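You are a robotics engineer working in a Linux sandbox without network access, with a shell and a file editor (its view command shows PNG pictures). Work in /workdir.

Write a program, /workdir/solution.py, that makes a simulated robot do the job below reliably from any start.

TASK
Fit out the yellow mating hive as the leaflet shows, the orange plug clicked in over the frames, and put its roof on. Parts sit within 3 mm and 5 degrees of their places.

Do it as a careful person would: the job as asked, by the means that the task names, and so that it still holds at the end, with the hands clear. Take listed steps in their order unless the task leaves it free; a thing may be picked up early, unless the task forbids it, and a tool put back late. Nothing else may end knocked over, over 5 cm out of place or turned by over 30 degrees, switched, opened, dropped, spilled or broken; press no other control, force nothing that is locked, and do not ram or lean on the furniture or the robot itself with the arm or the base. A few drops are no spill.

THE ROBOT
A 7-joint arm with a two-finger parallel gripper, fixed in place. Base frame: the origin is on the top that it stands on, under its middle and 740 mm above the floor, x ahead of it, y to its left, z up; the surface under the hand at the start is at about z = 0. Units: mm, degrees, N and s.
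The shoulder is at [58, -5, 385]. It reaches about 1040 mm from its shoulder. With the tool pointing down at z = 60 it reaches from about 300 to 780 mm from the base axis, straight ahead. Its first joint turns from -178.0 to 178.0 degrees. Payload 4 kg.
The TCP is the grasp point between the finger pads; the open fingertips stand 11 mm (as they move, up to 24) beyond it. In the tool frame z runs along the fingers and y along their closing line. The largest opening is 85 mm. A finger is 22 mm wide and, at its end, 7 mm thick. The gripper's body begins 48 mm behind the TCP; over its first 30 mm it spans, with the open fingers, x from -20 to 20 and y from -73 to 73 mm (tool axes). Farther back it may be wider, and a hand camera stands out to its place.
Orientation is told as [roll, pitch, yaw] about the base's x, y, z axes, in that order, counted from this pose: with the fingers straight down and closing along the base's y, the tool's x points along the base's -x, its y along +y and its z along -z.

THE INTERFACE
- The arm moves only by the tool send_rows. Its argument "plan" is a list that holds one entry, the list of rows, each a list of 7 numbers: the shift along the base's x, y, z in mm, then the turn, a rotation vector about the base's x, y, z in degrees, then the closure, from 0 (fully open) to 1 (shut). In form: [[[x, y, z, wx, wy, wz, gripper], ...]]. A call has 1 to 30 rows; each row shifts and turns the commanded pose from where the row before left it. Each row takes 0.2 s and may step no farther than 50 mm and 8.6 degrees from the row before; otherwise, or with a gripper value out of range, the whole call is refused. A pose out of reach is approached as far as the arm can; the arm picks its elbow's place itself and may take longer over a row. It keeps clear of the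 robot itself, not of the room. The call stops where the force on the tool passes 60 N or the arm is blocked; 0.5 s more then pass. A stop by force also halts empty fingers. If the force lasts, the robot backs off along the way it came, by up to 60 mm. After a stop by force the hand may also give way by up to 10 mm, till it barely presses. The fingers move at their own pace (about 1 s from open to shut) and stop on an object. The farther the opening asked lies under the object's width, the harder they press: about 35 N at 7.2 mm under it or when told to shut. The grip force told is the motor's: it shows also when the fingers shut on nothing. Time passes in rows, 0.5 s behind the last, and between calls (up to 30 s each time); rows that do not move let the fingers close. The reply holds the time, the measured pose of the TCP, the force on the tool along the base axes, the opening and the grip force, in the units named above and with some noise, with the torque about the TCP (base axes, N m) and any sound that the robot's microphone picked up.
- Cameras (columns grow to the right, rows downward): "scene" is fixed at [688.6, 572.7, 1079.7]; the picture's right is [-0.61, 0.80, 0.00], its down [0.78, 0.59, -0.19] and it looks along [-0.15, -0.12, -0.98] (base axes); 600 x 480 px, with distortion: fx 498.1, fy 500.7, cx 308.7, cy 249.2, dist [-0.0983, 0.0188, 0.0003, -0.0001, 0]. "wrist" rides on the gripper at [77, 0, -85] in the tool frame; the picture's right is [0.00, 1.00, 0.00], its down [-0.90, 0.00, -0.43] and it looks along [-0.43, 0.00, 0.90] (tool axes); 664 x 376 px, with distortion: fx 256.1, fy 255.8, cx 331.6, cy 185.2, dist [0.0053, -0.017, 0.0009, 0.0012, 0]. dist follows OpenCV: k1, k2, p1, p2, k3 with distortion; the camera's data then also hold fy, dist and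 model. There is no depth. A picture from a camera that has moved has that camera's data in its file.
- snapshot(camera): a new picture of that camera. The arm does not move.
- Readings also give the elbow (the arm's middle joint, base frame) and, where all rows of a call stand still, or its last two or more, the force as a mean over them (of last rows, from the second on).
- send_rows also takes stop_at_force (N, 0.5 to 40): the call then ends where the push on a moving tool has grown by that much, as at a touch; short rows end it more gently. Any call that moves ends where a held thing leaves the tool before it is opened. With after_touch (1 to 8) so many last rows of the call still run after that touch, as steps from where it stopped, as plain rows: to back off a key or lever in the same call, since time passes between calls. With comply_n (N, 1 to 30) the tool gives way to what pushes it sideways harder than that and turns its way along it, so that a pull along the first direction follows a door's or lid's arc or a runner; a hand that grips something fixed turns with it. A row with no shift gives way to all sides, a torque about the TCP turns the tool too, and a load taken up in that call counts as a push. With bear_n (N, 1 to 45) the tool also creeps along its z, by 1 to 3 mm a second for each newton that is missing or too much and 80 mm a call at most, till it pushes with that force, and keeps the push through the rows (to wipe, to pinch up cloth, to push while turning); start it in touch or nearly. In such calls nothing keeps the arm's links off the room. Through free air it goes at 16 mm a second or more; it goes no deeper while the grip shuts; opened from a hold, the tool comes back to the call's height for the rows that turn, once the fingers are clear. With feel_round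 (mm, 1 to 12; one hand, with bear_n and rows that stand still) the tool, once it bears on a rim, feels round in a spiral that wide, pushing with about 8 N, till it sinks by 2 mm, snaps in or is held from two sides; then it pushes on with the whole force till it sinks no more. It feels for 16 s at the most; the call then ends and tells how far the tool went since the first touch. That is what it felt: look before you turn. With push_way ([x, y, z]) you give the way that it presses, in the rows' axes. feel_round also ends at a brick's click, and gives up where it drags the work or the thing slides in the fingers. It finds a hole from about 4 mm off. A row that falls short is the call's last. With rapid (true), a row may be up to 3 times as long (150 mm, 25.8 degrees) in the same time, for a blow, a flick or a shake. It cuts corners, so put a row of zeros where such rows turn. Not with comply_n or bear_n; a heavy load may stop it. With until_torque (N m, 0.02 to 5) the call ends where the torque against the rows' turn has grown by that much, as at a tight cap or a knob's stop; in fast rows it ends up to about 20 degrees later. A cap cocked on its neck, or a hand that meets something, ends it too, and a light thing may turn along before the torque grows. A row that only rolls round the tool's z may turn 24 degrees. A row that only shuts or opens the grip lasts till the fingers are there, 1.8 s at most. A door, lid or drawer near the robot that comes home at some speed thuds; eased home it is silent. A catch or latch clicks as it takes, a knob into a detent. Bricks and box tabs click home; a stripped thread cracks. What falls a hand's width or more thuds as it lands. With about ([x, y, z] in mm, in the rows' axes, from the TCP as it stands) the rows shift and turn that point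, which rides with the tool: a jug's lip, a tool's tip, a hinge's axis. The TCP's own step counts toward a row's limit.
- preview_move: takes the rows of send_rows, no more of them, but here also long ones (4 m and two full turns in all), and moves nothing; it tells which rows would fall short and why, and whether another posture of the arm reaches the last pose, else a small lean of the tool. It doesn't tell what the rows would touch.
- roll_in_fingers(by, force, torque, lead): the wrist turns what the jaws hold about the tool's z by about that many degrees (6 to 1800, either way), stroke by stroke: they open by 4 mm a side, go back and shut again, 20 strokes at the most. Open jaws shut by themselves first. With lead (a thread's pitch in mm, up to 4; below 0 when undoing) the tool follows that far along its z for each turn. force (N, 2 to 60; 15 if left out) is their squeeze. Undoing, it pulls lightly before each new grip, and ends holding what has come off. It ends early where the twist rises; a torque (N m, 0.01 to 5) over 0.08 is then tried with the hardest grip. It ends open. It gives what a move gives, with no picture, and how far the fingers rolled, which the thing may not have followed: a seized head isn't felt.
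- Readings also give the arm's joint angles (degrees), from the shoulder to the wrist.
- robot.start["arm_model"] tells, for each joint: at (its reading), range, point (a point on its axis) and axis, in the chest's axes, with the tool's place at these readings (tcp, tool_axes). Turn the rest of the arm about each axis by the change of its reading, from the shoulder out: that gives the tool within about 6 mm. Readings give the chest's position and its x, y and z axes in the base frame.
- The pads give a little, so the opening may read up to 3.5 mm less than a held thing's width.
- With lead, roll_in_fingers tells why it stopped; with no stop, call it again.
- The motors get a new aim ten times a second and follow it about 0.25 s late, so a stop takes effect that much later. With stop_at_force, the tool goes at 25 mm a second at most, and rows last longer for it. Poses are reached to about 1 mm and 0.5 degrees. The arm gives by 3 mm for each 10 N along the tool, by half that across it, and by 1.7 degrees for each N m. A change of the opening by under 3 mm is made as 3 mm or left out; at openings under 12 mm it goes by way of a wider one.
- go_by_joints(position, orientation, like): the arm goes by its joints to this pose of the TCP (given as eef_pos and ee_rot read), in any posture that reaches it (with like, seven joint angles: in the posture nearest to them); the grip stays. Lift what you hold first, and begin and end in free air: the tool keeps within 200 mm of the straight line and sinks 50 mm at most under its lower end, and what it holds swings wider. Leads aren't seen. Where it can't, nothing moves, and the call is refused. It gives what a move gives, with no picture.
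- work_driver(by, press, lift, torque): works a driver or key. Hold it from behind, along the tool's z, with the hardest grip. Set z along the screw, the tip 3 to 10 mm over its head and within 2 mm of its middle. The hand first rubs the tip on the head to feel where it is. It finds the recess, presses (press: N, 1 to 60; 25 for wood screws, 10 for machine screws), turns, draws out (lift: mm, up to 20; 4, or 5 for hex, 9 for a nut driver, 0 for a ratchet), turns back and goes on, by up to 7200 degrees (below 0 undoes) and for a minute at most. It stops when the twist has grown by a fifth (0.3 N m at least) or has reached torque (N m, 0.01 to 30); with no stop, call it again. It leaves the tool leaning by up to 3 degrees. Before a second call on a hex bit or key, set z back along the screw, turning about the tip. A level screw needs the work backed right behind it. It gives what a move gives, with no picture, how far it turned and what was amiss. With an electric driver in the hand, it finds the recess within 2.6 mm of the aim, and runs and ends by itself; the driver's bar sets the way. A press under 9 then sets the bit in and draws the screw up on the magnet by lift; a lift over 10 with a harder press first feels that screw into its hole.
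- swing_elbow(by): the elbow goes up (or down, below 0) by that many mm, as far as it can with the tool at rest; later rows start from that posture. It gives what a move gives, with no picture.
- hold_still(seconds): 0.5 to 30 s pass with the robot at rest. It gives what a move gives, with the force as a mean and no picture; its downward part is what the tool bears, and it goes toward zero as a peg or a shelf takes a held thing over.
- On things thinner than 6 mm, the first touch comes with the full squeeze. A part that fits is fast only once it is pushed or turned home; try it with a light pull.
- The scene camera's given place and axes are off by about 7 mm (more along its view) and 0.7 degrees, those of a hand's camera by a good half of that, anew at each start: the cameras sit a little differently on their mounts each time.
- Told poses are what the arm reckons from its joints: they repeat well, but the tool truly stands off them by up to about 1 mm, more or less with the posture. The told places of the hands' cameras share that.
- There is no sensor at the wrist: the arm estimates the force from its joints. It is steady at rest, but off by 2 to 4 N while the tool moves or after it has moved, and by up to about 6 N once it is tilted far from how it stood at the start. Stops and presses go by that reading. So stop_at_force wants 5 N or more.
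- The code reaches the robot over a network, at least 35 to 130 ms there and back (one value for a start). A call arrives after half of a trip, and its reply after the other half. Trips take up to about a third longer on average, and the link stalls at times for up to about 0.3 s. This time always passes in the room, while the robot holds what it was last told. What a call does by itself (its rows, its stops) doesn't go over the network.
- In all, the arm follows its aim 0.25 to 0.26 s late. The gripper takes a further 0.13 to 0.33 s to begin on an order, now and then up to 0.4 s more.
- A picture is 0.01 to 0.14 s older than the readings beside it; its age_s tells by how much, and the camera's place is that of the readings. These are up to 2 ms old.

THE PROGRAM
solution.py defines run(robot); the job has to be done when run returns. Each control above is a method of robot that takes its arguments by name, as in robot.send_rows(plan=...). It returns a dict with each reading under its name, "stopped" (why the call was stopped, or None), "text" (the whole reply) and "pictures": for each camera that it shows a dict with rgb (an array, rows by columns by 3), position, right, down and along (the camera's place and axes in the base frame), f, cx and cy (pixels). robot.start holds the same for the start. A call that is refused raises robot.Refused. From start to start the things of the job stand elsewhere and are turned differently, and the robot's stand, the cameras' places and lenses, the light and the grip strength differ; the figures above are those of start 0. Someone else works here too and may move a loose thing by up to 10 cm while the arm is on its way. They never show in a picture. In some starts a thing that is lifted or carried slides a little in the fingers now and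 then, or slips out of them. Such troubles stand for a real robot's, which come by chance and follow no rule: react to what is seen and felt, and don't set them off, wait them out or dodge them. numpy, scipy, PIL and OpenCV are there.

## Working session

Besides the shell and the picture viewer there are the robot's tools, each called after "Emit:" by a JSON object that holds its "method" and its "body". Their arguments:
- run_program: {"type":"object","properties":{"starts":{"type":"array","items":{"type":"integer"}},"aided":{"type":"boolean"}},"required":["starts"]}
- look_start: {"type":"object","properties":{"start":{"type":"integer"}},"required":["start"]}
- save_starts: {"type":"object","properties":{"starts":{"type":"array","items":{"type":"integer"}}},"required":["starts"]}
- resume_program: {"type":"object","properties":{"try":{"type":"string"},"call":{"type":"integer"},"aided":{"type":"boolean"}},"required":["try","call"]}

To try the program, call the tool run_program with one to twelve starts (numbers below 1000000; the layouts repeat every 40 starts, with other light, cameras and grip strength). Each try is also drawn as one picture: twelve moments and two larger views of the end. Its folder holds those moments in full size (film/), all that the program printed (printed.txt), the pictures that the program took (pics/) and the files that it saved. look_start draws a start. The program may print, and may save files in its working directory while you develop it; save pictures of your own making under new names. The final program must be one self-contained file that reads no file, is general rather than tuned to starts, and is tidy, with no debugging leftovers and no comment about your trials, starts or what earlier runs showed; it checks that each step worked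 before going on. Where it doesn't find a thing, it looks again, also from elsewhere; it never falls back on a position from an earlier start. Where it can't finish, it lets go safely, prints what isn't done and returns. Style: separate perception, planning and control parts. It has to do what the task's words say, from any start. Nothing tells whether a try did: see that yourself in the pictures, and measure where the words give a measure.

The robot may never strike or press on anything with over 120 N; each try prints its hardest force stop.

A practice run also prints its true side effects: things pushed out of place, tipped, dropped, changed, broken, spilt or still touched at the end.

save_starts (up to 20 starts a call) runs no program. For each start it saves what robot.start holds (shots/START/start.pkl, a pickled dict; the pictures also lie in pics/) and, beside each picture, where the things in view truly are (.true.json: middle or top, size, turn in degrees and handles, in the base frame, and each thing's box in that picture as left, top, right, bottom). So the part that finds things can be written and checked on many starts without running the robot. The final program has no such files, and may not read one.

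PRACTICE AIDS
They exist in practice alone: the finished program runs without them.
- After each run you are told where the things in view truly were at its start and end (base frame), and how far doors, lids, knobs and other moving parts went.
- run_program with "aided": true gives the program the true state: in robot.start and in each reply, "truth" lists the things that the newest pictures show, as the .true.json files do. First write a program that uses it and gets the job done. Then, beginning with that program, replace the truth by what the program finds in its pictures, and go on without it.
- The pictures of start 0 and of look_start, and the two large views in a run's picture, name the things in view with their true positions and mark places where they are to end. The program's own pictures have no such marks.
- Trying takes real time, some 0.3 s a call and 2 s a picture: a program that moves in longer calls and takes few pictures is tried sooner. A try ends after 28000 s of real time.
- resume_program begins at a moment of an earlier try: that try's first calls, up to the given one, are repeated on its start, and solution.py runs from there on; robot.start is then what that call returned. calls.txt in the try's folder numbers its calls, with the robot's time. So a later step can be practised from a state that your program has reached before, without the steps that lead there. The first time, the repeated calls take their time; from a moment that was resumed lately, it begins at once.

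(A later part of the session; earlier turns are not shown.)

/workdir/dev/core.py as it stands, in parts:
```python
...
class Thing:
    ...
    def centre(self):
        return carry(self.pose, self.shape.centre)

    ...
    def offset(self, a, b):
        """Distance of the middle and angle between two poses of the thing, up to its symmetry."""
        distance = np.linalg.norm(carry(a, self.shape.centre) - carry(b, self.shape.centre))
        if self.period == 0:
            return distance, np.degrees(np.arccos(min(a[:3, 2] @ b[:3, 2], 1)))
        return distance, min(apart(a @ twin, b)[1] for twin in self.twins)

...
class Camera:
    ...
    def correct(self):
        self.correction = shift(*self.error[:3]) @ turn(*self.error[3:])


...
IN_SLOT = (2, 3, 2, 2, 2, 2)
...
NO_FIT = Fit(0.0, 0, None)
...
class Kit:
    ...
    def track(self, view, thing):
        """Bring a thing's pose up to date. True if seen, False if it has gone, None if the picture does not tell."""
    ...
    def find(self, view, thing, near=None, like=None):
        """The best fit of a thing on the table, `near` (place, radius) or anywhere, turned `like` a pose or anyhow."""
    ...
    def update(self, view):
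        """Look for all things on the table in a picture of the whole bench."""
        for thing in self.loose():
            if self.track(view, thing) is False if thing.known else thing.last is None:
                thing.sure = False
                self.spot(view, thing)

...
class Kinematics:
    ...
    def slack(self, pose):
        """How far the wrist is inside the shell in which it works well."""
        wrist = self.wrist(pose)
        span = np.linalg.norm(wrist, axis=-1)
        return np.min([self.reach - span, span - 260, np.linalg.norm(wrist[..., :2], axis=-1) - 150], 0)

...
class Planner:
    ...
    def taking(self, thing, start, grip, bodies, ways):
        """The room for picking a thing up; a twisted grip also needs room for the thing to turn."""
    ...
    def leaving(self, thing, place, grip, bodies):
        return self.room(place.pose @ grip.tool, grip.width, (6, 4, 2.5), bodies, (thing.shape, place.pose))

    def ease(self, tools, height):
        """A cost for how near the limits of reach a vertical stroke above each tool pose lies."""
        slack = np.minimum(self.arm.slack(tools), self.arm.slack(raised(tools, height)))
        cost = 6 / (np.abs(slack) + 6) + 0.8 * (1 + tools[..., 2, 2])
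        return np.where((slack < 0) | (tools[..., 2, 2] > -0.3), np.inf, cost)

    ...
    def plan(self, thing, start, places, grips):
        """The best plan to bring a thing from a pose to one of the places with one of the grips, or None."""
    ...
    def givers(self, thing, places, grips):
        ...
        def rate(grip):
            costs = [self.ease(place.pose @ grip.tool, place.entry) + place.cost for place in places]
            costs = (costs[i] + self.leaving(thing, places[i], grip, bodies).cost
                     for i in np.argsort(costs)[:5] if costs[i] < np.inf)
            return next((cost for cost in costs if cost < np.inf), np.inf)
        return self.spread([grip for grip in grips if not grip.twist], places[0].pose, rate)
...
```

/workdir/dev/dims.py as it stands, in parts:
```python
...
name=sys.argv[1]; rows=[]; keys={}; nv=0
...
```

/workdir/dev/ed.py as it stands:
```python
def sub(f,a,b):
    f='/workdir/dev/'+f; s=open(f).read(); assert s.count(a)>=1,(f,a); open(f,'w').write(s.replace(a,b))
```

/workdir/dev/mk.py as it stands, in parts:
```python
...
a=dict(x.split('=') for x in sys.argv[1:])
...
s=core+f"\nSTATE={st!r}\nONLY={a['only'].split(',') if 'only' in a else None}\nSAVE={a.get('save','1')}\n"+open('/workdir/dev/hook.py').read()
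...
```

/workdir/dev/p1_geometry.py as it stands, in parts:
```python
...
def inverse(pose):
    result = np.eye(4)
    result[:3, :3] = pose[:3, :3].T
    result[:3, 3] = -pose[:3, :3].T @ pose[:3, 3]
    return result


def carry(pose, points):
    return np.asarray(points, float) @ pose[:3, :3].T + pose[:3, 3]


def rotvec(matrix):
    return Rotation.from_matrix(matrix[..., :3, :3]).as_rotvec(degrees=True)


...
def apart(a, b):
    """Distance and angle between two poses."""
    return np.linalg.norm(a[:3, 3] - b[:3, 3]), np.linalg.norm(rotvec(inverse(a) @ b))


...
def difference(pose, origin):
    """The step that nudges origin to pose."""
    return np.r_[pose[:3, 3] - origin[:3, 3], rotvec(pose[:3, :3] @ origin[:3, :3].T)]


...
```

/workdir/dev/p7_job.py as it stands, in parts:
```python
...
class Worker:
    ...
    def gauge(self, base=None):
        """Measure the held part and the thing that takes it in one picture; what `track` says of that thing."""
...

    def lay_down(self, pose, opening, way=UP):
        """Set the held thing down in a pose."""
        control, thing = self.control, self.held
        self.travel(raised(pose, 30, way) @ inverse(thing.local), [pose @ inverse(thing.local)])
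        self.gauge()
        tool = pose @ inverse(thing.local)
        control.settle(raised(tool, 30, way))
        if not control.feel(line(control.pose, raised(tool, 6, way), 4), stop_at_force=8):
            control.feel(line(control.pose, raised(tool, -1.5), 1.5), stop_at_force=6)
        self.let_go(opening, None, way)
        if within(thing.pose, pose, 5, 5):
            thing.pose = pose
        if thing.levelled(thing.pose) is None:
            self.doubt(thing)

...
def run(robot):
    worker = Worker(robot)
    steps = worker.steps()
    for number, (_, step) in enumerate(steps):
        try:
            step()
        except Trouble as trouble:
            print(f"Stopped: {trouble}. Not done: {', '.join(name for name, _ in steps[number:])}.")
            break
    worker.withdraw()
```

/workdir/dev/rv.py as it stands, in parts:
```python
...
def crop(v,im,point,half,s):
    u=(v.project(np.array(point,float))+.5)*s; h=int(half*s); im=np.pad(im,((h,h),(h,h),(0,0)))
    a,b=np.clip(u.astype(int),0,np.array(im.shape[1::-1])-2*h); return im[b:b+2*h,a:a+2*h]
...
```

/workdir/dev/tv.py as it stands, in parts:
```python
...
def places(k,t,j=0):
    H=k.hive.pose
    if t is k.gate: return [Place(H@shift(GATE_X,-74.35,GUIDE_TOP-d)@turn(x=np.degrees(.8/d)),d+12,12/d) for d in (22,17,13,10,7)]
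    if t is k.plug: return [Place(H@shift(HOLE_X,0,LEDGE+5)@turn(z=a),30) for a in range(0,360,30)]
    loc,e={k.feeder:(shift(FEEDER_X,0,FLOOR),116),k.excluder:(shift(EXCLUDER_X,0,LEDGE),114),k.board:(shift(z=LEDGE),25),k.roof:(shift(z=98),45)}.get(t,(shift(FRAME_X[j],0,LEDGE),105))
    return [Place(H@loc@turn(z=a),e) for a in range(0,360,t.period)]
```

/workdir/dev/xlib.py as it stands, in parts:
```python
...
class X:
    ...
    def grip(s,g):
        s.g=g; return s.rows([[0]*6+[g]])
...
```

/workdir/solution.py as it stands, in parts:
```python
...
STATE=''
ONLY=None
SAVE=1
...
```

```bash
cd /workdir/dev; for f in hook.py mk.py rv.py tv.py t10.py t6.py par.sh build.sh ed.py dims.py; do echo "#### $f"; cat $f; done; nproc; ls ../runs ../shots | head -70
```

```text
#### hook.py


# ---- development hook ----
import time as _time, pickle as _pickle, base64 as _b64, traceback as _tb
np.set_printoptions(precision=1, suppress=True, linewidth=170)
_S = dict(calls=0, w=None, truth={}, shots=0)
def _log(*a):
    w = _S['w']; print(f"[{_S['calls']:3d} {w.control.reading['time'] if w else 0:5.0f}s]", *a, flush=True)
class _Robot:
    def __init__(s, r): s.r, s.start, s.Refused = r, r.start, r.Refused
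    def __getattr__(s, n):
        f = getattr(s.r, n)
        def g(**k):
            _S['calls'] += 1; out = f(**k)
            for t in out.get('truth') or []: _S['truth'][t['name']] = t
            if n == 'snapshot':
                w = _S['w']; _S['shots'] += 1
                _S['last'] = (k['camera'], out['pictures'][k['camera']], dict(w.control.reading))
                if SAVE: _pickle.dump(dict(cam=k['camera'], pic=out['pictures'][k['camera']], reading={a: b for a, b in w.control.reading.items() if a not in ('pictures',)}, state=_state(w), truth=out.get('truth')), open(f"v{_S['calls']:03d}.pkl", 'wb'))
            else:
                extra = [l for l in out['text'].splitlines() if not l.startswith('stopped') and any(x in l.lower() for x in ('sound', 'heard', 'short', 'reach', 'click', 'thud', 'slid', 'left the'))]
                if out.get('stopped') or extra: _log('   !', n, {a: b for a, b in k.items() if a != 'plan'}, (out.get('stopped') or '').split(';')[0].replace('the force on the tool changed by as much as was asked','touch'), extra, 'F', out['force'], 'z', out['eef_pos'][2])
                elif n == 'go_by_joints': _log('   swing', np.array(out['joint angles']) - k['like'])
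            return out
        return g
def _state(w):
    k = w.kit; allt = k.things + [k.hand]
    return dict(things=[(t.local, None if t.carrier is None else allt.index(t.carrier)) for t in allt], bench=k.bench,
                cams={n: (c.error.copy(), list(c.greys)) for n, c in w.control.cameras.items()}, closure=w.control.closure,
                seen={allt.index(t): p for t, p in w.seen.items()}, held=w.held and allt.index(w.held), model=_S['model'], calls=_S['calls'])
def _restore(w, s):
    k = w.kit; allt = k.things + [k.hand]
    for t, (l, c) in zip(k.things, s['things']): t.local, t.carrier = l, None if c is None else allt[c]
    k.bench = s['bench']; w.control.closure = s['closure']; _S['calls'] = s['calls']
    for n, (e, g) in s['cams'].items(): w.control.cameras[n].error[:] = e; w.control.cameras[n].greys = g
    w.seen = {allt[i]: p for i, p in s['seen'].items()}; w.held = None if s['held'] is None else allt[s['held']]
def _wrap(cls, name, show):
    f = getattr(cls, name)
    def g(self, *a, **k):
        t = _time.process_time(); pre = show(self, a, None, None); r = f(self, *a, **k); m = show(self, a, r, pre or 0)
        if m: _log(f'  {name}', m, f'({_time.process_time() - t:.1f}s)' if _time.process_time() - t > 1.5 else '')
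        return r
    setattr(cls, name, g)
def _rel(P, Q): return np.r_[(inverse(Q) @ P)[:3, 3], rotvec(inverse(Q) @ P)]
def _plan(s, a, r, pre):
    if pre is None: return
    if r is None: return a[0].name + ' None'
    T = r.start @ r.grip.tool; U = r.place.pose @ r.grip.tool
    return f"{a[0].name} cost {r.cost:.1f} w{r.grip.width} n{len(r.grip.contact)} open {r.opening}/{r.release} tilt {np.degrees(np.arccos(-T[2,2])):.0f}->{np.degrees(np.arccos(-U[2,2])):.0f} entry {r.place.entry} {'' if r.onward else 'SWING'}"
def _gauge(s, a, r, pre):
    if pre is None: return [a[1].pose, s.hive.pose]
    return f"{a[1].name} {r} sh {s.share:.2f} dpart {_rel(a[1].pose, pre[0])} dhive {_rel(s.hive.pose, pre[1])[[0,1,5]]} in hive {_rel(a[1].pose, s.hive.pose)}"
def _track(s, a, r, pre):
    if pre is None: return [a[1].pose]
    d = apart(a[1].pose, pre[0])
    if (a[0].tool is not None and _S.get('depth', 0) == 0) or r is False or d[0] > 3: return f"{a[1].name} {'W' if a[0].tool is not None else 'S'} {r} moved {d[0]:.1f} {d[1]:.1f}"
def _refit(s, a, r, pre):
    if pre is None: return
    if a[2] is IN_SLOT: return f"{a[1].name} sh {r[0]:.2f} n {r[1]} local {_rel(r[2], a[1].carrier.pose)}"
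def _find(s, a, r, pre):
    if pre is None: return
    if a[0].tool is not None or r is None: return f"{a[1].name} {'W' if a[0].tool is not None else 'S'} sh {s.share:.2f} " + ('NONE' if r is None else str(carry(r, a[1].shape.centre)))
def _hooks():
    _wrap(Planner, 'stage', _plan); _wrap(Kit, 'gauge', _gauge); _wrap(Kit, 'track', _track); _wrap(Kit, 'refit', _refit); _wrap(Kit, 'find', _find)
    p, st, ga = Planner.plan, Planner.stage, Kit.gauge
    def plan(s, *a):
        t = _time.process_time(); r = p(s, *a)
        if len(a) < 4: _log('  plan', _plan(s, a, r, 0), f'({_time.process_time() - t:.1f}s)')
        return r
    def gauge(s, *a):
        _S['depth'] = 1
        try: return ga(s, *a)
        finally: _S['depth'] = 0
    Planner.plan, Kit.gauge = plan, gauge
    _wrap(Control, 'feel', lambda s, a, r, pre: pre is not None and not r and apart(s.pose, a[0][-1])[0] > 2.5 and f'off {difference(s.pose, a[0][-1])} slack {s.arm.slack(a[0][-1]):.0f}')
    _wrap(Control, 'set_opening', lambda s, a, r, pre: pre is not None and a[0] == 0 and f"width {s.opening} F {s.reading['force']}")
    _wrap(Kit, 'calibrate', lambda s, a, r, pre: pre is not None and ' '.join(str(c.error.round(2).tolist()) for c in {v.camera: 0 for v in a[0]}))
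_hooks()
_real_run = run
def run(robot):
    st = _pickle.loads(_b64.b64decode(STATE)) if STATE else None
    r = _Robot(robot); r.start = dict(robot.start)
    if st: r.start['arm_model'] = st['model']
    if 'eef_pos' not in r.start: r.start.update(robot.send_rows(plan=[[[0]*6+[st['closure']]]]))
    _S['model'] = r.start['arm_model']; _S['calls'] = 0; _S['w'] = None
    init, steps = Worker.__init__, Worker.steps
    def __init__(self, rb):
        init(self, rb); _S['w'] = self
        if st: _restore(self, st)
    def wrapped(self):
        def step(name, f):
            def g():
                _pickle.dump(_state(self), open(f"s_{name.replace(' ', '')}.pkl", 'wb')); _log('==', name, f'cpu {_time.process_time():.0f}')
                return f()
            return name, g
        return [step(n, f) for n, f in steps(self) if not ONLY or n.replace(' ', '') in ONLY]
    Worker.__init__, Worker.steps = __init__, wrapped
    try:
        if 'experiment' in globals(): experiment(Worker(r))
        else: _real_run(r)
    except Exception: print(_tb.format_exc()[-1500:])
    finally: Worker.__init__, Worker.steps = init, steps
    _pickle.dump(_state(_S['w']), open('s_end.pkl', 'wb')); _log('END', f"cpu {_time.process_time():.0f} shots {_S['shots']}")
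#### mk.py
# usage: mk.py [state=path] [only=a,b] [exp=file] [save=0]  -> development build of solution.py
import sys,base64,glob,pickle
a=dict(x.split('=') for x in sys.argv[1:])
core=''.join(open(f).read() for f in sorted(glob.glob('/workdir/dev/p[0-9]_*.py')))
open('/workdir/dev/core.py','w').write(core)
st=base64.b64encode(open(a['state'],'rb').read()).decode() if 'state' in a else ''
if st: print('resume at call',pickle.load(open(a['state'],'rb'))['calls'])
s=core+f"\nSTATE={st!r}\nONLY={a['only'].split(',') if 'only' in a else None}\nSAVE={a.get('save','1')}\n"+open('/workdir/dev/hook.py').read()
if 'exp' in a: s+='\n'+open(a['exp']).read()
compile(s,'s','exec'); open('/workdir/solution.py','w').write(s)
#### rv.py
# replay helpers: saved snapshots of a try
from tv import *
import os
def rundir(n):
    a=str(n).split('.'); return glob.glob(f'/workdir/runs/{int(a[0]):03d}_start'+(a[1] if len(a)>1 else '*'))[0]
class FakeRobot:
    def __init__(s,r): s.start=r
def load(n,call,after=False):
    d=rundir(n); r=pickle.load(open(f'{d}/v{int(call):03d}.pkl','rb')); s=r['state']
    if after:
        later=sorted(f for f in glob.glob(d+'/v*.pkl') if int(f[-7:-4])>int(call))
        s2=pickle.load(open(later[0],'rb'))['state'] if later else pickle.load(open(d+'/s_end.pkl','rb'))
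        s=s2
    w=Worker(FakeRobot(dict(r['reading'],arm_model=s['model']))); restore(w,s)
    v=w.control.view(r['cam'],r['pic']); v.rgb=r['pic']['rgb']; v.truth=r.get('truth'); return w,v
def restore(w,s):
    k=w.kit; allt=k.things+[k.hand]
    if len(s['things'])<len(k.things): allt=k.things[:len(s['things'])]+[k.hand]
    for t,(l,c) in zip(k.things,s['things']): t.local,t.carrier=l,None if c is None else allt[c]
    k.bench=s['bench']
    for n,(e,g) in s['cams'].items(): w.control.cameras[n].error[:]=e; w.control.cameras[n].greys=g
    w.seen={allt[i]:p for i,p in s['seen'].items()}; w.held=None if s['held'] is None else allt[s['held']]
def crop(v,im,point,half,s):
    u=(v.project(np.array(point,float))+.5)*s; h=int(half*s); im=np.pad(im,((h,h),(h,h),(0,0)))
    a,b=np.clip(u.astype(int),0,np.array(im.shape[1::-1])-2*h); return im[b:b+2*h,a:a+2*h]
def save(ims,cols,name='a.png'):
    h=max(i.shape[0] for i in ims); w=max(i.shape[1] for i in ims)
    ims=[np.pad(i,((0,h-i.shape[0]),(0,w-i.shape[1]),(0,0))) for i in ims]
    while len(ims)%cols: ims.append(np.zeros_like(ims[0]))
    cv2.imwrite('/workdir/view/'+name,np.vstack([np.hstack(ims[i:i+cols]) for i in range(0,len(ims),cols)]))
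if __name__=='__main__':
    # rv.py run scale cols thing|- half calls...   (suffix a: state after, r: raw)
    n,s,cols,name,half=sys.argv[1],float(sys.argv[2]),int(sys.argv[3]),sys.argv[4],int(sys.argv[5]); ims=[]
    for c in sys.argv[6:]:
        if ':' in c: n,c=c.split(':')
        w,v=load(n,c.rstrip('argt'),'a' in c)
        if 'g' in c: print(c,w.kit.gauge(v,w.held),w.kit.share,w.held.local[:3,3])
        if 't' in c: print(c,w.kit.track(v,getattr(w.kit,name)))
        im=draw(v,[] if 'r' in c else w.kit.bodies(),s=s)
        if name!='-': im=crop(v,im,getattr(w.kit,name).centre if not name[-1].isdigit() else w.kit.frames[int(name[-1])].centre,half,s).copy()
        cv2.putText(im,c,(4,14),0,.5,(0,255,255),1); ims.append(im)
    save(ims,cols)
#### tv.py
import pickle,json,time,sys,glob
from core import *
import meas
np.set_printoptions(precision=2,suppress=True,linewidth=170)
def hand(tool,w): return [(finger_shape(round(w)),tool),(palm_shape(round(w)),tool)]
def xview(run,name,cam,camname='wrist'):
    p=meas.load(run,name,camname); r=pickle.load(open(f'/workdir/runs/{run}/x_{name}.pkl','rb')); w=r.get('gripper_width',85)
    v=View(p,cam,hand(p['tool'],w)[:1],p['tool'] if camname=='wrist' else None); v.rgb=p['rgb']; v.name=p['name']; v.p=p; v.w=w
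    return v
GATE_LYING=shift(z=2.9)@turn(x=75.56)
def true_things(th):
    out=[]
    for t in th:
        n=t['name'].split()[-1]; c=t['centre']; Z=turn(z=t['yaw']); P=shift(*c)@Z
        if n=='hive': out.append((n,HIVE,P@shift(0,15,-57)))
        if n=='frame': out.append((n,FRAME,P@shift(z=43)))
        if n=='excluder': out+= [(n,EXCLUDER,P@shift(z=47.3)),('rack',RACK,P@shift(-98,0,-c[2]))]
        if n=='gate': out.append((n,GATE,shift(c[0],c[1],3.5)@Z@turn(x=75.56)@shift(0,9.5,-40)))
        if n=='feeder': out.append((n,FEEDER,P@shift(z=-45)))
        if n=='board': out.append((n,BOARD,P@shift(z=-c[2])))
        if n=='roof': out.append((n,ROOF,P@shift(z=-31)))
        if n=='plug': out.append((n,PLUG,P@turn(y=90)@shift(z=1.5)))
        if n=='rest': out.append((n,REST,P@shift(z=-12)))
        if n=='leaflet': out.append((n,LEAFLET,P@shift(0,-103,-133)@LEAFLET_LEAN))
    return out
def draw(v,bodies,others=(),s=2,rgb=None):
    im=cv2.resize((v.rgb if rgb is None else rgb)[:,:,::-1],None,fx=s,fy=s,interpolation=cv2.INTER_CUBIC)
    for i,(sh,P) in enumerate(bodies):
        o=Outline(v,sh,P,[b for j,b in enumerate(bodies) if j!=i]+list(others)+v.robot,spacing=8/s)
        if not len(o.uv): continue
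        d,m=o.match(v,2.)
        for uv,dd,mm in zip(o.uv,d,m):
            cv2.circle(im,tuple(int(a) for a in np.round((uv+.5)*s-.5)),1,(255,0,255) if mm<.1 else (0,255,0) if abs(dd)<.6 else (0,0,255),-1)
    return im
def wire(v,bodies,im,s,col=(0,255,255)):
    for sh,P in bodies:
        pts,_=Outline.edge_points(sh,carry(inverse(P),v.pose[:3,3]),1.0)
        for uv in v.project(carry(P,pts)):
            a,b=np.round((uv+.5)*s-.5).astype(int)
            if 0<=a<im.shape[1] and 0<=b<im.shape[0]: im[b,a]=col
    return im
A,B=meas.A,meas.B
def shot(i,camname='scene'):
    r=pickle.load(open(f'/workdir/shots/{i}/start.pkl','rb')); p=r['pictures'][camname]; tool=pose_of_reading(r)
    cam=Camera([7,7,10,.7,.7,.7] if camname=='scene' else [3,3,3,.4,.4,.4])
    v=View(p,cam,hand(tool,85) if camname=='scene' else hand(tool,85)[:1],tool if camname=='wrist' else None); v.rgb=p['rgb']; v.r=r
    return v,true_things(json.load(open(f'/workdir/shots/{i}/pics/000_{camname}.true.json'))['things'])
def true_kit(i):
    r=pickle.load(open(f'/workdir/shots/{i}/start.pkl','rb')); K=Kinematics(r['arm_model'],np.array(r['chest position']))
    th={}
    for c in ('wrist','scene'):
        for n,s,P in true_things(json.load(open(f'/workdir/shots/{i}/pics/000_{c}.true.json'))['things']): th[n]=P
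    k=Kit()
    if 'leaflet' not in th:
        v,_=shot(i); k.hive.pose=th['hive']; th['leaflet']=k.find(v,k.leaflet,(k.hive.centre[:2],520))
    for t in k.things[:9]:
        n=t.name.split()[-1]
        if n in th: t.pose=th[n]
    if k.plug.known:
        P=k.plug.pose; k.plug.pose=P
    return k,K,r
def places(k,t,j=0):
    H=k.hive.pose
    if t is k.gate: return [Place(H@shift(GATE_X,-74.35,GUIDE_TOP-d)@turn(x=np.degrees(.8/d)),d+12,12/d) for d in (22,17,13,10,7)]
    if t is k.plug: return [Place(H@shift(HOLE_X,0,LEDGE+5)@turn(z=a),30) for a in range(0,360,30)]
    loc,e={k.feeder:(shift(FEEDER_X,0,FLOOR),116),k.excluder:(shift(EXCLUDER_X,0,LEDGE),114),k.board:(shift(z=LEDGE),25),k.roof:(shift(z=98),45)}.get(t,(shift(FRAME_X[j],0,LEDGE),105))
    return [Place(H@loc@turn(z=a),e) for a in range(0,360,t.period)]
#### t10.py
from tv import *
for i in map(int,sys.argv[1:]):
    k,K,r=true_kit(i); k.mark_bench(); pl=Planner(K,k); out=f'{i:2d}'; t0=time.time()
    w=Worker.__new__(Worker); w.kit=k; w.planner=pl
    for f in fittings_of(k):
        t=f.thing
        if t.known:
            t1=time.time()
            try:
                p,l=w.choose(f)
                if l is None: out+=f' |{t.name[:2]} staged {p.cost:3.1f} {apart(p.start,p.place.pose)[0]:.0f}mm {apart(p.start,p.place.pose)[1]:.0f}d {time.time()-t1:.0f}s'
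                elif p.grip.twist or p.taking.way[:2].any() or not p.onward or p.cost>8: out+=f' |{t.name[:2]} {p.cost:.1f}'
                out+=(f' tw{p.grip.twist}' if p.grip.twist else '')+(' slant' if p.taking.way[:2].any() else '')+('' if p.onward else ' SWING')+(' Z' if p.grip.width==80 else '')
            except Trouble: out+=f' |{t.name} NONE {time.time()-t1:.0f}s'
        t.carrier=None; t.pose=f.base.pose@f.seat
    print(out,f'[{time.time()-t0:.0f}s]',flush=True)
#### t6.py
from tv import *
errs=pickle.load(open('sceneerr.pkl','rb'))
for i in map(int,sys.argv[1:]):
    v,th=shot(i); k=Kit(); t=time.time(); out=f'{i:2d}'
    T={n:(s,P) for n,s,P in th}
    for thing in k.things[:9]:
        P=k.find(v,thing); sh=k.share; n=thing.name.split()[-1]
        if P is not None: thing.pose=P
        if P is None or n not in T: out+=f' |{n[:2]} {sh:.2f}'+(' NONE' if P is None else '?'); continue
        d=np.linalg.norm(carry(P,thing.shape.centre)-carry(T[n][1],thing.shape.centre)); a=apart(P,T[n][1])[1]
        if thing.period==180: a=min(a,180-a)
        if thing.period==0: a=np.degrees(np.arccos(np.clip(P[:3,2]@T[n][1][:3,2],-1,1)))
        out+=f' |{n[:2]} {sh:.2f}'+(f' D{d:.0f}' if d>42 else '')+(f' A{a:.0f}' if a>12 and d<=42 else '')
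    print(out,f'{time.time()-t:.0f}s',flush=True)
#### par.sh
#!/bin/bash
export OMP_NUM_THREADS=1 OPENBLAS_NUM_THREADS=1; (python $1 $(seq 0 2 39) > /tmp/a.txt 2>&1 & python $1 $(seq 1 2 39) > /tmp/b.txt 2>&1; wait); sort -s -n -k1,1 /tmp/a.txt /tmp/b.txt
#### build.sh
#!/bin/bash
cd /workdir/dev; cat p[0-9]_*.py > core.py; cp core.py ../solution.py
#### ed.py
def sub(f,a,b):
    f='/workdir/dev/'+f; s=open(f).read(); assert s.count(a)>=1,(f,a); open(f,'w').write(s.replace(a,b))
#### dims.py
# dims.py thing runs... : least-squares corrections of a model's coordinates from saved wrist pictures
from rv import *
name=sys.argv[1]; rows=[]; keys={}; nv=0
for run in sys.argv[2:]:
  for f in sorted(glob.glob(rundir(run)+'/v*.pkl')):
    if pickle.load(open(f,'rb'))['cam']!='wrist': continue
    w,v=load(run,f[-7:-4]); k=w.kit
    if not w.control.cameras['wrist'].error.any(): continue
    for t in (k.frames if name=='frame' else [getattr(k,name)]):
        if not t.known or np.linalg.norm(t.centre-v.pose[:3,3])>300: continue
        u=k.unknown(t,IN_HAND if t.carrier is k.hand else ON_TABLE if t.carrier is None else IN_SLOT); fit([v],[u],(3,2,1.5))
        sh,n=agreement(v,t.shape,u.pose,u.others+v.robot)
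        if sh<.35 or n<80: continue
        o=Outline(v,t.shape,u.pose,u.others+v.robot,4); d,m=o.match(v,2.5); W=carry(u.pose,o.points)
        pull=np.stack([np.sum((v.project(W+.1*a)-o.uv)*o.normal,1)/.1 for a in u.pose[:3,:3].T],1)
        vals=[set(np.r_[t.shape.low[:,a],t.shape.high[:,a]].round(2)) for a in range(3)]
        for p,dd,mm,pl,s,c in zip(o.points,d,m,pull,o.silhouette,o.clean):
            if mm<.25: continue
            e={}
            for a in range(3):
                x=round(p[a],2)
                if x in vals[a] and abs(pl[a])>.02:
                    sym=a<2 and -x in vals[a]; key=('xyz'[a],abs(x) if sym else x)
                    e[keys.setdefault(key,len(keys))]=pl[a]*(np.sign(x) if sym else 1)
            rows.append((nv,e,np.r_[pl,np.radians(np.cross(p-t.shape.centre,pl)),s],dd,1 if c else .3))
        nv+=1
K=len(keys); J=np.zeros((len(rows),K+7*nv)); r=np.array([x[3] for x in rows]); w0=np.array([x[4] for x in rows])
for i,(n,e,pj,_,_) in enumerate(rows):
    for a,b in e.items(): J[i,a]=b
    J[i,K+7*n:K+7*n+7]=pj
pri=np.r_[np.full(K,1.),np.tile([.7,.7,.25,.1,.1,.3,.3],nv)]**-2.; x=np.zeros(len(pri))
for tol in (1.5,1,.6,.5,.4):
    W=J.T*(.2*w0/(1+((r-J@x)/tol)**2)**2); H=W@J+np.diag(pri); x=np.linalg.solve(H,W@r)
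sd=np.sqrt(np.diag(np.linalg.inv(H))); print(name,nv,'views; swell',x[K+6::7].mean().round(2),'rms',np.sqrt(np.median((r-J@x)**2)).round(2))
for a in 'xyz': print(a,'  '.join(f'{v:g}:{x[i]:+.1f}'+('?' if sd[i]>.35 else '') for (b,v),i in sorted(keys.items()) if b==a and sd[i]<.7))
2
../runs:
002_start1
004_start1
005_start1
006_start1
007_start1
008_start1
009_start1
010_start1
011_start1
012_start1
013_start0
013_start2
013_start3
013_start4
013_start5
013_start6

../shots:
0
1
10
11
12
13
14
15
16
17
18
19
2
20
21
22
23
24
25
26
27
28
29
3
30
31
32
33
34
35
36
37
38
39
4
5
6
7
8
9
```

```bash
cd /workdir/dev; python - <<'E'
from ed import sub
sub('p5_planning.py','''            costs = [self.ease(place.pose @ grip.tool, place.entry) + place.cost for place in places]
            costs = (costs[i] + self.leaving(thing, places[i], grip, bodies).cost
                     for i in np.argsort(costs)[:5] if costs[i] < np.inf)
''','''            eases = [self.ease(place.pose @ grip.tool, place.entry) + place.cost for place in places]
            costs = (eases[i] + self.leaving(thing, places[i], grip, bodies).cost
                     for i in np.argsort(eases)[:5] if eases[i] < np.inf)
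''')
E
cat p[0-9]_*.py > core.py; time timeout 570 ./par.sh t10.py
```

```text
 0 |ga staged 12.0 88mm 91d 6s |ro 5.4 tw12 [37s]
Traceback (most recent call last):
  File "/workdir/dev/t10.py", line 3, in <module>
    k,K,r=true_kit(i); k.mark_bench(); pl=Planner(K,k); out=f'{i:2d}'; t0=time.time()
                       ~~~~~~~~~~~~^^
  File "/workdir/dev/core.py", line 776, in mark_bench
    feet = np.vstack([carry(pose, shape.skin(20)) for shape, pose in self.bodies()] + [[(60, 0, 0)]])
                      ~~~~~^^^^^^^^^^^^^^^^^^^^^^
  File "/workdir/dev/core.py", line 39, in carry
    return np.asarray(points, float) @ pose[:3, :3].T + pose[:3, 3]
                                       ~~~~^^^^^^^^
TypeError: tuple indices must be integers or slices, not tuple
Traceback (most recent call last):
  File "/workdir/dev/t10.py", line 3, in <module>
    k,K,r=true_kit(i); k.mark_bench(); pl=Planner(K,k); out=f'{i:2d}'; t0=time.time()
                       ~~~~~~~~~~~~^^
  File "/workdir/dev/core.py", line 776, in mark_bench
    feet = np.vstack([carry(pose, shape.skin(20)) for shape, pose in self.bodies()] + [[(60, 0, 0)]])
                      ~~~~~^^^^^^^^^^^^^^^^^^^^^^
  File "/workdir/dev/core.py", line 39, in carry
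    return np.asarray(points, float) @ pose[:3, :3].T + pose[:3, 3]
                                       ~~~~^^^^^^^^
TypeError: tuple indices must be integers or slices, not tuple
 1 |ga 8.2 |pl staged 8.0 58mm 52d 28s [55s]
 2 |ga staged 11.9 26mm 82d 4s |cr staged 4.6 440mm 142d 19s |ro 4.8 tw12 [39s]
 3 |ga staged 11.8 423mm 31d 8s [31s]
 4 |ga staged 11.8 207mm 5d 4s |pl staged 7.9 80mm 38d 16s [34s]
 5 |ga 9.2 [24s]
 7 |ga 8.3 [17s]
 9 |ga 10.9 SWING |pl staged 8.3 3mm 81d 21s [35s]
11 |ga 10.9 |pl staged 7.8 2mm 43d 15s [28s]
13 |ga staged 11.9 252mm 153d 5s |pl staged 8.6 204mm 36d 33s [51s]
15 |ga staged 15.2 95mm 119d 13s slant |cr staged 4.5 160mm 2d 5s |pl staged 7.9 56mm 60d 16s |ro 4.3 tw12 [47s]
real	4m49.998s
user	6m35.773s
sys	0m0.316s
```

```bash
cd /workdir/dev; python - <<'E'
from ed import sub
sub('tv.py',"th['leaflet']=k.find(v,k.leaflet,(k.hive.centre[:2],520))","th['leaflet']=k.find(v,k.leaflet,(k.hive.centre[:2],520)).pose")
E
export OMP_NUM_THREADS=1 OPENBLAS_NUM_THREADS=1; (python t10.py 6 8 10 12 14 16 18 20 22 24 26 28 30 32 34 > /tmp/a.txt 2>&1 & python t10.py 17 19 21 23 25 27 29 31 33 35 37 39 36 38 > /tmp/b.txt 2>&1; wait); sort -s -n -k1,1 /tmp/a.txt /tmp/b.txt
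```

```text
 6 |ga staged 12.4 320mm 154d 9s |ro 5.6 tw12 [35s]
 8 |ga 8.7 |ro 4.7 tw12 [16s]
10 |ga 8.4 |pl staged 8.2 3mm 119d 37s [50s]
12 |ga staged 11.9 152mm 12d 7s |pl staged 8.2 3mm 98d 22s [42s]
14 |ga staged 12.0 73mm 124d 7s |pl staged 8.0 57mm 46d 23s [44s]
16 |ga 8.3 [21s]
17 |gate NONE 2s |frame 2 NONE 1s |frame 1 NONE 0s |pl staged 8.8 144mm 29d 39s [61s]
18 |ga staged 11.8 84mm 85d 4s |cr staged 4.9 160mm 63d 7s |pl staged 7.7 79mm 36d 13s |ro 4.8 tw12 [38s]
19 |ga staged 12.0 556mm 2d 6s [24s]
20 |ga staged 11.9 83mm 158d 6s |pl staged 7.8 3mm 77d 19s [41s]
21 |ga 8.1 [17s]
22 |ga staged 12.3 67mm 43d 9s [26s]
23 |ga staged 13.1 67mm 38d 11s |pl staged 7.9 127mm 65d 18s [42s]
24 |ga 11.5 [18s]
25 |ga staged 11.9 52mm 78d 5s |cr staged 4.6 126mm 18d 6s |ro 5.2 tw12 [25s]
26 |ga 8.4 |ro 7.3 tw24 [20s]
27 |ga staged 12.1 53mm 31d 7s |pl staged 7.6 81mm 42d 16s [36s]
28 [17s]
29 |ga staged 12.1 355mm 46d 7s |cr 6.3 tw12 |pl staged 7.7 56mm 59d 24s |ro 5.0 tw12 [45s]
30 |ga staged 12.1 73mm 125d 5s |cr staged 5.6 179mm 106d 9s |pl staged 8.2 2mm 36d 18s |ro 6.4 tw12 [45s]
31 |gate NONE 1s [15s]
32 |ga staged 11.9 32mm 38d 4s |pl staged 7.7 2mm 72d 16s [34s]
33 |ga staged 12.3 207mm 103d 8s |pl staged 8.5 121mm 66d 27s [49s]
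34 |ga staged 12.0 184mm 53d 6s |pl staged 8.7 114mm 33d 27s [46s]
35 |ga staged 12.6 296mm 72d 6s |crown board NONE 2s |pl staged 8.1 3mm 82d 15s |ro 6.2 tw12 [35s]
36 |ga 9.1 |pl staged 7.8 81mm 34d 13s [26s]
37 |ga 9.5 [16s]
38 |gate NONE 4s |pl staged 7.7 2mm 30d 12s [29s]
39 |ga staged 11.9 507mm 59d 7s [20s]
```

```bash
cd /workdir/runs; ls 013_start0 | grep -v '^v[0-9]' | head -30; ls 013_start0/pics | head -5; ls | head -30; ls -a /workdir; tail -5 013_start0/calls.txt; tail -20 013_start0/printed.txt | cut -c1-250; du -sh /workdir/runs; df -h /workdir | tail -1
```

```text
calls.txt
film
film.png
pics
printed.txt
s_click.pkl
s_crownboard.pkl
s_end.pkl
s_excluder.pkl
s_feeder.pkl
s_frame1.pkl
s_frame2.pkl
s_frame3.pkl
s_frame4.pkl
s_gate.pkl
s_plug.pkl
s_roof.pkl
s_survey.pkl
solution.py
000_scene.json
000_scene.png
000_wrist.json
000_wrist.png
004_wrist.json
002_start1
004_start1
005_start1
006_start1
007_start1
008_start1
009_start1
010_start1
011_start1
012_start1
013_start0
013_start2
013_start3
013_start4
013_start5
013_start6
.
..
dev
pics
runs
shots
solution.py
start0
view
466 600.1 s send_rows
467 600.9 s send_rows
468 601.0 s snapshot
469 602.2 s send_rows
470 603.8 s send_rows
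[400   520s]   gauge plug True sh 0.90 dpart [ 0.5 -0.1 -1.  -0.1 -1.  -0. ] dhive [-0.  -0.1 -0. ] in hive [-68.5  -0.4 141.6  -1.   -0.6 -90. ] 
[404   522s]   gauge plug True sh 0.79 dpart [-0.7 -0.9 -0.4 -0.3  0.7 -0. ] dhive [ 0.3 -0.2 -0. ] in hive [-69.7   1.1 142.2   0.3   0.8 -90. ] 
[410   527s]   gauge plug True sh 0.79 dpart [ 0.8  0.2 -0.   0.1 -3.5 -0. ] dhive [-0.2  0.1  0. ] in hive [-67.6  -0.8 134.7  -2.1  -2.7 -90.1] 
[414   530s]    ! send_rows {'stop_at_force': 7} stopped in row 17: touch [] F [-1.5, 2.0, -1.6] z 146.9
[416   535s]   gauge plug True sh 0.77 dpart [-0.1  1.2  0.1  0.  -0.2  0.1] dhive [ 0.2  0.1 -0. ] in hive [-66.7  -0.7 114.1   0.3  -0.3 -89.6] 
[418   538s] == click cpu 69
[419   539s]   set_opening width 0.0 F [0.2, 2.0, -2.2] 
[425   545s]    ! send_rows {'stop_at_force': 6} stopped in row 9: touch [] F [0.5, 0.1, 0.7] z 155.3
[429   551s]    ! send_rows {}  ['heard: snap'] F [-3.4, -2.6, 15.9] z 154.1
clicked True 0.878790659599133 [-3.4, -2.6, 15.9]
[431   555s] == roof cpu 69
[437   560s]   find roof W sh 0.85 [893.2 468.2  31. ] 
[437   560s]   plan roof cost 5.7 w18 n102 open 36/30 tilt 60->60 entry 45  (2.8s)
[441   567s]   track roof W True moved 0.7 0.2 
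[449   576s]   set_opening width 18.0 F [-0.6, 1.9, -1.6] 
[450   577s]   feel off [-0.3  2.7  6.4  0.2 -0.2  0.2] slack 15 
[456   587s]   gauge roof True sh 0.81 dpart [ 4.8 -0.1 -5.9  0.2 -3.9  0.1] dhive [ 0.6 -1.3  0.1] in hive [  -4.9  131.7  140.9   -5.9   -0.3 -179.6] 
[462   594s]   gauge roof True sh 0.82 dpart [-0.2 -0.1 -0.1 -0.1 -0.1  0. ] dhive [0. 0. 0.] in hive [  -0.1   -0.4  121.7   -0.4    0.3 -179.9] 
[468   601s]   gauge roof True sh 0.87 dpart [-0.8  0.1  0.3 -0.   0.   0.2] dhive [0. 0. 0.] in hive [   0.6    0.6  101.7    0.4   -0.  -179.7] 
[470   604s] END cpu 74 shots 73
600M	/workdir/runs
/dev/vda        252G  2.2G   79G   3% /
```

```bash
cd /workdir/dev; cat > hook.py <<'E'


# ---- development hook ----
import time as _time, pickle as _pickle, base64 as _b64, traceback as _tb
np.set_printoptions(precision=1, suppress=True, linewidth=200)
_S = dict(calls=0, w=None, truth=[], shots=0, depth=0, f=None)
def _log(*a, show=False):
    w = _S['w']; s = ' '.join([f"[{_S['calls']:3d} {w.control.reading['time'] if w else 0:4.0f}s]"] + [str(x) for x in a])
    if _S['f'] is None: _S['f'] = open('log.txt', 'w')
    print(s, file=_S['f'], flush=True)
    if show: print(s, flush=True)
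class _Robot:
    def __init__(s, r): s.r, s.start, s.Refused = r, r.start, r.Refused
    def __getattr__(s, n):
        f = getattr(s.r, n)
        def g(**k):
            _S['calls'] += 1; out = f(**k)
            if out.get('truth'): _S['truth'] = out['truth']
            if n == 'snapshot':
                w = _S['w']; _S['shots'] += 1
                if SAVE: _pickle.dump(dict(cam=k['camera'], pic=out['pictures'][k['camera']], reading={a: b for a, b in w.control.reading.items() if a not in ('pictures',)}, state=_state(w), truth=out.get('truth')), open(f"v{_S['calls']:03d}.pkl", 'wb'))
            else:
                extra = [l for l in out['text'].splitlines() if not l.startswith('stopped') and any(x in l.lower() for x in ('sound', 'heard', 'short', 'reach', 'click', 'thud', 'slid', 'left the'))]
                if out.get('stopped') or extra: _log('   !', n, {a: b for a, b in k.items() if a != 'plan'}, (out.get('stopped') or '').split(';')[0].replace('the force on the tool changed by as much as was asked','touch'), extra, 'F', out['force'], 'z', out['eef_pos'][2])
                elif n == 'go_by_joints': _log('   swing', np.array(out['joint angles']) - k['like'])
            return out
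        return g
def _state(w):
    k = w.kit; allt = k.things + [k.hand]
    return dict(things=[(t.local, None if t.carrier is None else allt.index(t.carrier), t.sure, t.last) for t in allt], bench=k.bench,
                cams={n: (c.error.copy(), list(c.greys), c.calibrated) for n, c in w.control.cameras.items()}, closure=w.control.closure,
                hints={allt.index(t): p for t, p in w.hints.items()}, held=w.held and allt.index(w.held), model=_S['model'], calls=_S['calls'],
                width=w.plan and w.plan.grip.width)
def _restore(w, s):
    k = w.kit; allt = k.things + [k.hand]
    for t, (l, c, su, la) in zip(k.things, s['things']): t.local, t.carrier, t.sure, t.last = l, None if c is None else allt[c], su, la
    k.bench = s['bench']; w.control.closure = s['closure']; _S['calls'] = s['calls']
    for n, (e, g, c) in s['cams'].items(): m = w.control.cameras[n]; m.error[:] = e; m.greys = g; m.calibrated = c; m.correct()
    w.hints = {allt[i]: p for i, p in s['hints'].items()}; w.held = None if s['held'] is None else allt[s['held']]
def _wrap(cls, name, show, quiet=False):
    f = getattr(cls, name)
    def g(self, *a, **k):
        t = _time.process_time(); pre = show(self, a, None, None); _S['depth'] += quiet
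        try: r = f(self, *a, **k)
        finally: _S['depth'] -= quiet
        m = show(self, a, r, pre or 0)
        if m and not _S['depth']: _log(f'  {name}', m, f'({_time.process_time() - t:.1f}s)' if _time.process_time() - t > 1.5 else '')
        return r
    setattr(cls, name, g)
def _rel(P, Q): return np.r_[(inverse(Q) @ P)[:3, 3], rotvec(inverse(Q) @ P)]
def _err(t):
    c = [np.array(x['centre']) - t.centre for x in _S['truth'] if x['name'].split()[-1] in t.name.split() and ('rest' in t.name) == ('rest' in x['name'])] if t.known else []
    return f' TRUE{min(c, key=np.linalg.norm)}' if c else ''
def _plan(s, a, r, pre):
    if pre is None: return
    if r is None: return a[0].name + ' None'
    T = r.start @ r.grip.tool; U = r.place.pose @ r.grip.tool
    return f"{a[0].name} cost {r.cost:.1f} w{r.grip.width} gc{r.grip.cost:.1f} tw{r.grip.twist} open {r.taking.opening}/{r.leaving.opening} way {r.taking.way} tilt {np.degrees(np.arccos(-T[2,2])):.0f}->{np.degrees(np.arccos(-U[2,2])):.0f} entry {r.place.entry} {'' if r.onward else 'SWING'}"
def _gauge(s, a, r, pre):
    if pre is None: return [a[1].pose]
    return f"{a[1].name} {r} sh {_S['fit'].share:.2f} n {_S['fit'].count} dpart {_rel(a[1].pose, pre[0])} in hive {_rel(a[1].pose, s.hive.pose) if s.hive.known else ''}" + _err(a[1])
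def _track(s, a, r, pre):
    if pre is None: _S['fit'] = NO_FIT; return [a[1].pose]
    d = a[1].offset(a[1].pose, pre[0]); t = a[1]
    if a[0].tool is not None or r is False or d[0] > 3: return f"{t.name} {'W' if a[0].tool is not None else 'S'} {r} sh {_S['fit'].share:.2f} n {_S['fit'].count} moved {d[0]:.1f} {d[1]:.1f}" + (f' local {_rel(t.pose, t.carrier.pose)}' if t.carrier else '') + _err(t)
def _refit(s, a, r, pre):
    if pre is not None: _S['fit'] = r
def _find(s, a, r, pre):
    if pre is None: return
    return f"{a[1].name} {'W' if a[0].tool is not None else 'S'} sh {r.share:.2f} n {r.count} " + ('NONE' if r.pose is None else str(carry(r.pose, a[1].shape.centre)))
def _hooks():
    _wrap(Planner, 'stage', _plan, True); _wrap(Planner, 'plan', _plan); _wrap(Kit, 'gauge', _gauge, True); _wrap(Kit, 'track', _track, True); _wrap(Kit, 'refit', _refit); _wrap(Kit, 'find', _find)
    _wrap(Kit, 'recover', lambda s, a, r, pre: pre is not None and f"{a[1].name} {r} " + (f'{a[1].centre} {rotvec(a[1].pose)}' + _err(a[1]) if r else ''), True)
    _wrap(Control, 'feel', lambda s, a, r, pre: pre is not None and not r and apart(s.pose, a[0][-1])[0] > 2.5 and f'off {difference(s.pose, a[0][-1])} slack {s.arm.slack(a[0][-1]):.0f}')
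    _wrap(Control, 'set_opening', lambda s, a, r, pre: pre is not None and a[0] == 0 and f"width {s.opening} F {s.reading['force']}")
    _wrap(Kit, 'calibrate', lambda s, a, r, pre: pre is not None and ' '.join(str(c.error.round(2).tolist()) for c in {v.camera: 0 for v in a[0]}))
    for n in ('hunt', 'inspect', 'doubt', 'take', 'lay_down', 'insert', 'verify'):
        def wrap(n, f):
            def g(self, *a):
                x = getattr(a[0], 'thing', a[0]); _log(' >', n, getattr(x, 'name', ''), show=n in ('hunt', 'doubt')); return f(self, *a)
            return g
        setattr(Worker, n, wrap(n, getattr(Worker, n)))
    regain = Worker.regain
    def g(self, trouble):
        _log('TROUBLE', trouble, show=True); regain(self, trouble)
        _pickle.dump(_state(self), open(f"s_{_S['calls']:03d}.pkl", 'wb'))
    Worker.regain = g
_hooks()
_real_run = run
def run(robot):
    st = _pickle.loads(_b64.b64decode(STATE)) if STATE else None
    r = _Robot(robot); r.start = dict(robot.start)
    if st: r.start['arm_model'] = st['model']
    if 'eef_pos' not in r.start: r.start.update(robot.send_rows(plan=[[[0]*6+[st['closure']]]]))
    _S.update(model=r.start['arm_model'], calls=0, w=None, f=None, shots=0, truth=[])
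    init, steps = Worker.__init__, Worker.steps
    def __init__(self, rb):
        init(self, rb); _S['w'] = self
        if st: _restore(self, st)
    def wrapped(self):
        def step(name, f):
            def g():
                _pickle.dump(_state(self), open(f"s_{name.replace(' ', '')}.pkl", 'wb')); _log('==', name, f'cpu {_time.process_time():.0f}')
                return f()
            return name, g
        all_ = [step(n, f) for n, f in steps(self)]; names = [n.replace(' ', '') for n, _ in all_]
        if ONLY and ONLY[-1].endswith('+'): return all_[names.index(ONLY[0][:-1]):]
        return [s for s, n in zip(all_, names) if not ONLY or n in ONLY]
    Worker.__init__, Worker.steps = __init__, wrapped
    try:
        if 'experiment' in globals(): experiment(Worker(r))
        else: _real_run(r)
    except Exception: _log(_tb.format_exc()[-1200:], show=True)
    finally: Worker.__init__, Worker.steps = init, steps
    _pickle.dump(_state(_S['w']), open('s_end.pkl', 'wb')); _log('END', f"cpu {_time.process_time():.0f} shots {_S['shots']}", show=True)
E
python - <<'E'
from ed import sub
sub('rv.py','''    for t,(l,c) in zip(k.things,s['things']): t.local,t.carrier=l,None if c is None else allt[c]
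    k.bench=s['bench']
    for n,(e,g) in s['cams'].items(): w.control.cameras[n].error[:]=e; w.control.cameras[n].greys=g
    w.seen={allt[i]:p for i,p in s['seen'].items()}; w.held=None if s['held'] is None else allt[s['held']]
''','''    for t,(l,c,*m) in zip(k.things,s['things']): t.local,t.carrier=l,None if c is None else allt[c]; t.sure,t.last=m or (True,None)
    k.bench=s['bench']
    for n,(e,g,*c) in s['cams'].items(): m=w.control.cameras[n]; m.error[:]=e; m.greys=g; m.calibrated=c[0] if c else e.any(); m.correct()
    w.hints={allt[i]:p for i,p in s.get('hints',{}).items()}; w.held=None if s['held'] is None else allt[s['held']]
''')
sub('rv.py',"w.kit.gauge(v,w.held),w.kit.share,","w.kit.gauge(v,w.held),")
sub('rv.py',"print(c,w.kit.track(v,getattr(w.kit,name)))","print(c,w.kit.track(v,thing_of(w.kit,name)))")
sub('rv.py',"getattr(w.kit,name).centre if not name[-1].isdigit() else w.kit.frames[int(name[-1])].centre","where(thing_of(w.kit,name))")
sub('rv.py',"def crop(","def thing_of(k,name): return k.frames[int(name[-1])-1] if name[-1].isdigit() else getattr(k,name)\ndef where(t): return t.centre if t.known else carry(t.last,t.shape.centre)\ndef crop(")
sub('dims.py',"else IN_SLOT); fit","else IN_SLOT,t.pose); fit")
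sub('p7_job.py','''        except Trouble as trouble:
            print(f"Stopped''','''        except (Trouble, robot.Refused) as trouble:
            print(f"Stopped''')
E
python mk.py; python dims.py board 13.0 13.3 13.5 13.6
```

```text
board 23 views; swell 0.0 rms 0.26
x -78.8:+0.1?  -58.2:+0.0?  6:+0.2  114:-0.2
y 37.7:-0.0  67:-0.0
z 6:+0.2  6.05:-0.2  24:-0.1
```

Emit:
{"method": "run_program", "body": {"starts": [2,4], "aided": true}}

```text
start 2: the program ran to its end; ended at 257 s after 184 calls; force stops 0; side effects: none; picture: runs/014_start2/film.png
truly, at the start (base frame, mm): yellow mating hive middle [492.0, 534.0, 57.0], turned 179.0 degrees; little comb frame middle [290.0, 550.0, 51.0], turned 177.0 degrees; little comb frame middle [250.0, 552.0, 51.0], turned 177.0 degrees; little comb frame middle [210.0, 555.0, 51.0], turned 177.0 degrees; little comb frame middle [170.0, 557.0, 51.0], turned 177.0 degrees; white queen excluder middle [132.0, 559.0, 55.0], turned 177.0 degrees; red entrance gate middle [328.0, 365.0, 3.0], turned -42.0 degrees; blue bee feeder middle [138.0, 350.0, 45.0], turned -178.0 degrees; plywood crown board middle [781.0, 354.0, 12.0], turned -2.0 degrees; tin hive roof middle [813.0, 539.0, 31.0], turned 178.0 degrees; orange cell plug middle [522.0, 368.0, 14.0], turned -35.0 degrees; hive leaflet middle [625.0, 117.0, 133.0], turned -180.0 degrees; wooden plug rest middle [230.0, 295.0, 12.0], turned 180.0 degrees
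truly, at the end (base frame, mm): yellow mating hive middle [492.0, 533.0, 57.0], turned 179.0 degrees; little comb frame middle [290.0, 550.0, 51.0], turned 177.0 degrees; little comb frame middle [250.0, 552.0, 51.0], turned 177.0 degrees; little comb frame middle [210.0, 555.0, 51.0], turned 177.0 degrees; little comb frame middle [170.0, 557.0, 51.0], turned 177.0 degrees; white queen excluder middle [132.0, 559.0, 55.0], turned 177.0 degrees; red entrance gate middle [545.0, 602.0, 52.0], turned 179.0 degrees; blue bee feeder middle [50.0, 337.0, 25.0], turned -22.0 degrees; plywood crown board middle [781.0, 354.0, 12.0], turned -2.0 degrees; tin hive roof middle [813.0, 539.0, 31.0], turned 178.0 degrees; orange cell plug middle [522.0, 368.0, 14.0], turned -35.0 degrees
[105  150s] TROUBLE it slipped out of the fingers
[105  150s]  > doubt feeder
[108  152s]  > hunt feeder
[123  181s] TROUBLE the arm did not get through (None)
[127  187s] TROUBLE there is no free way
[131  193s] TROUBLE there is no free way
[137  202s] TROUBLE the arm did not get through (None)
[143  210s] TROUBLE the arm did not get through (None)
[149  218s] TROUBLE the arm did not get through (None)
[155  225s] TROUBLE the arm did not get through (None)
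[161  232s] TROUBLE the arm did not get through (None)
[168  240s] TROUBLE the arm cannot change its posture (it found no way there; nothing moved)
[175  248s] TROUBLE the arm cannot change its posture (it found no way there; nothing moved)
[182  255s] TROUBLE the arm cannot change its posture (it found no way there; nothing moved)
Stopped: the arm cannot change its posture (it found no way there; nothing moved). Not done: feeder, excluder, frame 4, frame 3, frame 2, frame 1, check of the inside, crown board, plug, roof.
[184  257s] END cpu 72 shots 32

start 4: the program ran to its end; ended at 939 s after 734 calls; force stops 0; side effects: none; picture: runs/014_start4/film.png
truly, at the start (base frame, mm): yellow mating hive middle [484.0, 467.0, 57.0], turned 178.0 degrees; little comb frame middle [271.0, 561.0, 51.0], turned -177.0 degrees; little comb frame middle [231.0, 559.0, 51.0], turned -177.0 degrees; little comb frame middle [191.0, 557.0, 51.0], turned -177.0 degrees; little comb frame middle [151.0, 554.0, 51.0], turned -177.0 degrees; white queen excluder middle [113.0, 552.0, 55.0], turned -177.0 degrees; red entrance gate middle [2.0, 595.0, 3.0], turned -115.0 degrees; blue bee feeder middle [264.0, 419.0, 45.0], turned 58.0 degrees; plywood crown board middle [775.0, 309.0, 12.0], turned -180.0 degrees; tin hive roof middle [798.0, 516.0, 31.0], turned -174.0 degrees; orange cell plug middle [379.0, 305.0, 14.0], turned 7.0 degrees; wooden plug rest middle [230.0, 295.0, 12.0], turned -180.0 degrees; slotted frame holder middle [175.0, 556.0, 15.0], turned -177.0 degrees; hive leaflet middle [560.0, 118.0, 133.0], turned -179.0 degrees
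truly, at the end (base frame, mm): yellow mating hive middle [484.0, 467.0, 57.0], turned 178.0 degrees; red entrance gate middle [539.0, 535.0, 52.0], turned 178.0 degrees; tin hive roof middle [484.0, 450.0, 133.0], turned 178.0 degrees; hive leaflet middle [560.0, 118.0, 133.0], turned -179.0 degrees; slotted frame holder middle [175.0, 556.0, 15.0], turned -177.0 degrees
[464  595s] TROUBLE the arm did not get through (stopped in row 5: the arm was blocked; the commanded pose is now the measured one)
[469  606s]  > doubt roof
[472  608s]  > hunt roof
[498  641s] TROUBLE the arm did not get through (stopped in row 3: the arm was blocked; the commanded pose is now the measured one)
[502  650s]  > doubt roof
[505  652s]  > hunt roof
[534  680s] TROUBLE the arm did not get through (stopped in row 5: the arm was blocked; the commanded pose is now the measured one)
[538  691s]  > doubt roof
[541  693s]  > hunt roof
[562  717s] TROUBLE the arm did not get through (stopped in row 3: the arm was blocked; the commanded pose is now the measured one)
[567  727s]  > doubt roof
[570  728s]  > hunt roof
[593  764s] TROUBLE the arm did not get through (stopped in row 5: the arm was blocked; the commanded pose is now the measured one)
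[597  775s]  > doubt roof
[600  778s]  > hunt roof
[623  806s] TROUBLE the arm did not get through (stopped in row 4: the arm was blocked; the commanded pose is now the measured one)
[627  817s]  > doubt roof
[630  819s]  > hunt roof
[652  842s] TROUBLE the arm did not get through (stopped in row 3: the arm was blocked; the commanded pose is now the measured one)
[656  850s]  > doubt roof
[659  852s]  > hunt roof
[683  878s] TROUBLE the arm did not get through (stopped in row 3: the arm was blocked; the commanded pose is now the measured one)
[687  887s]  > doubt roof
[690  888s]  > hunt roof
[734  939s] END cpu 112 shots 112
```

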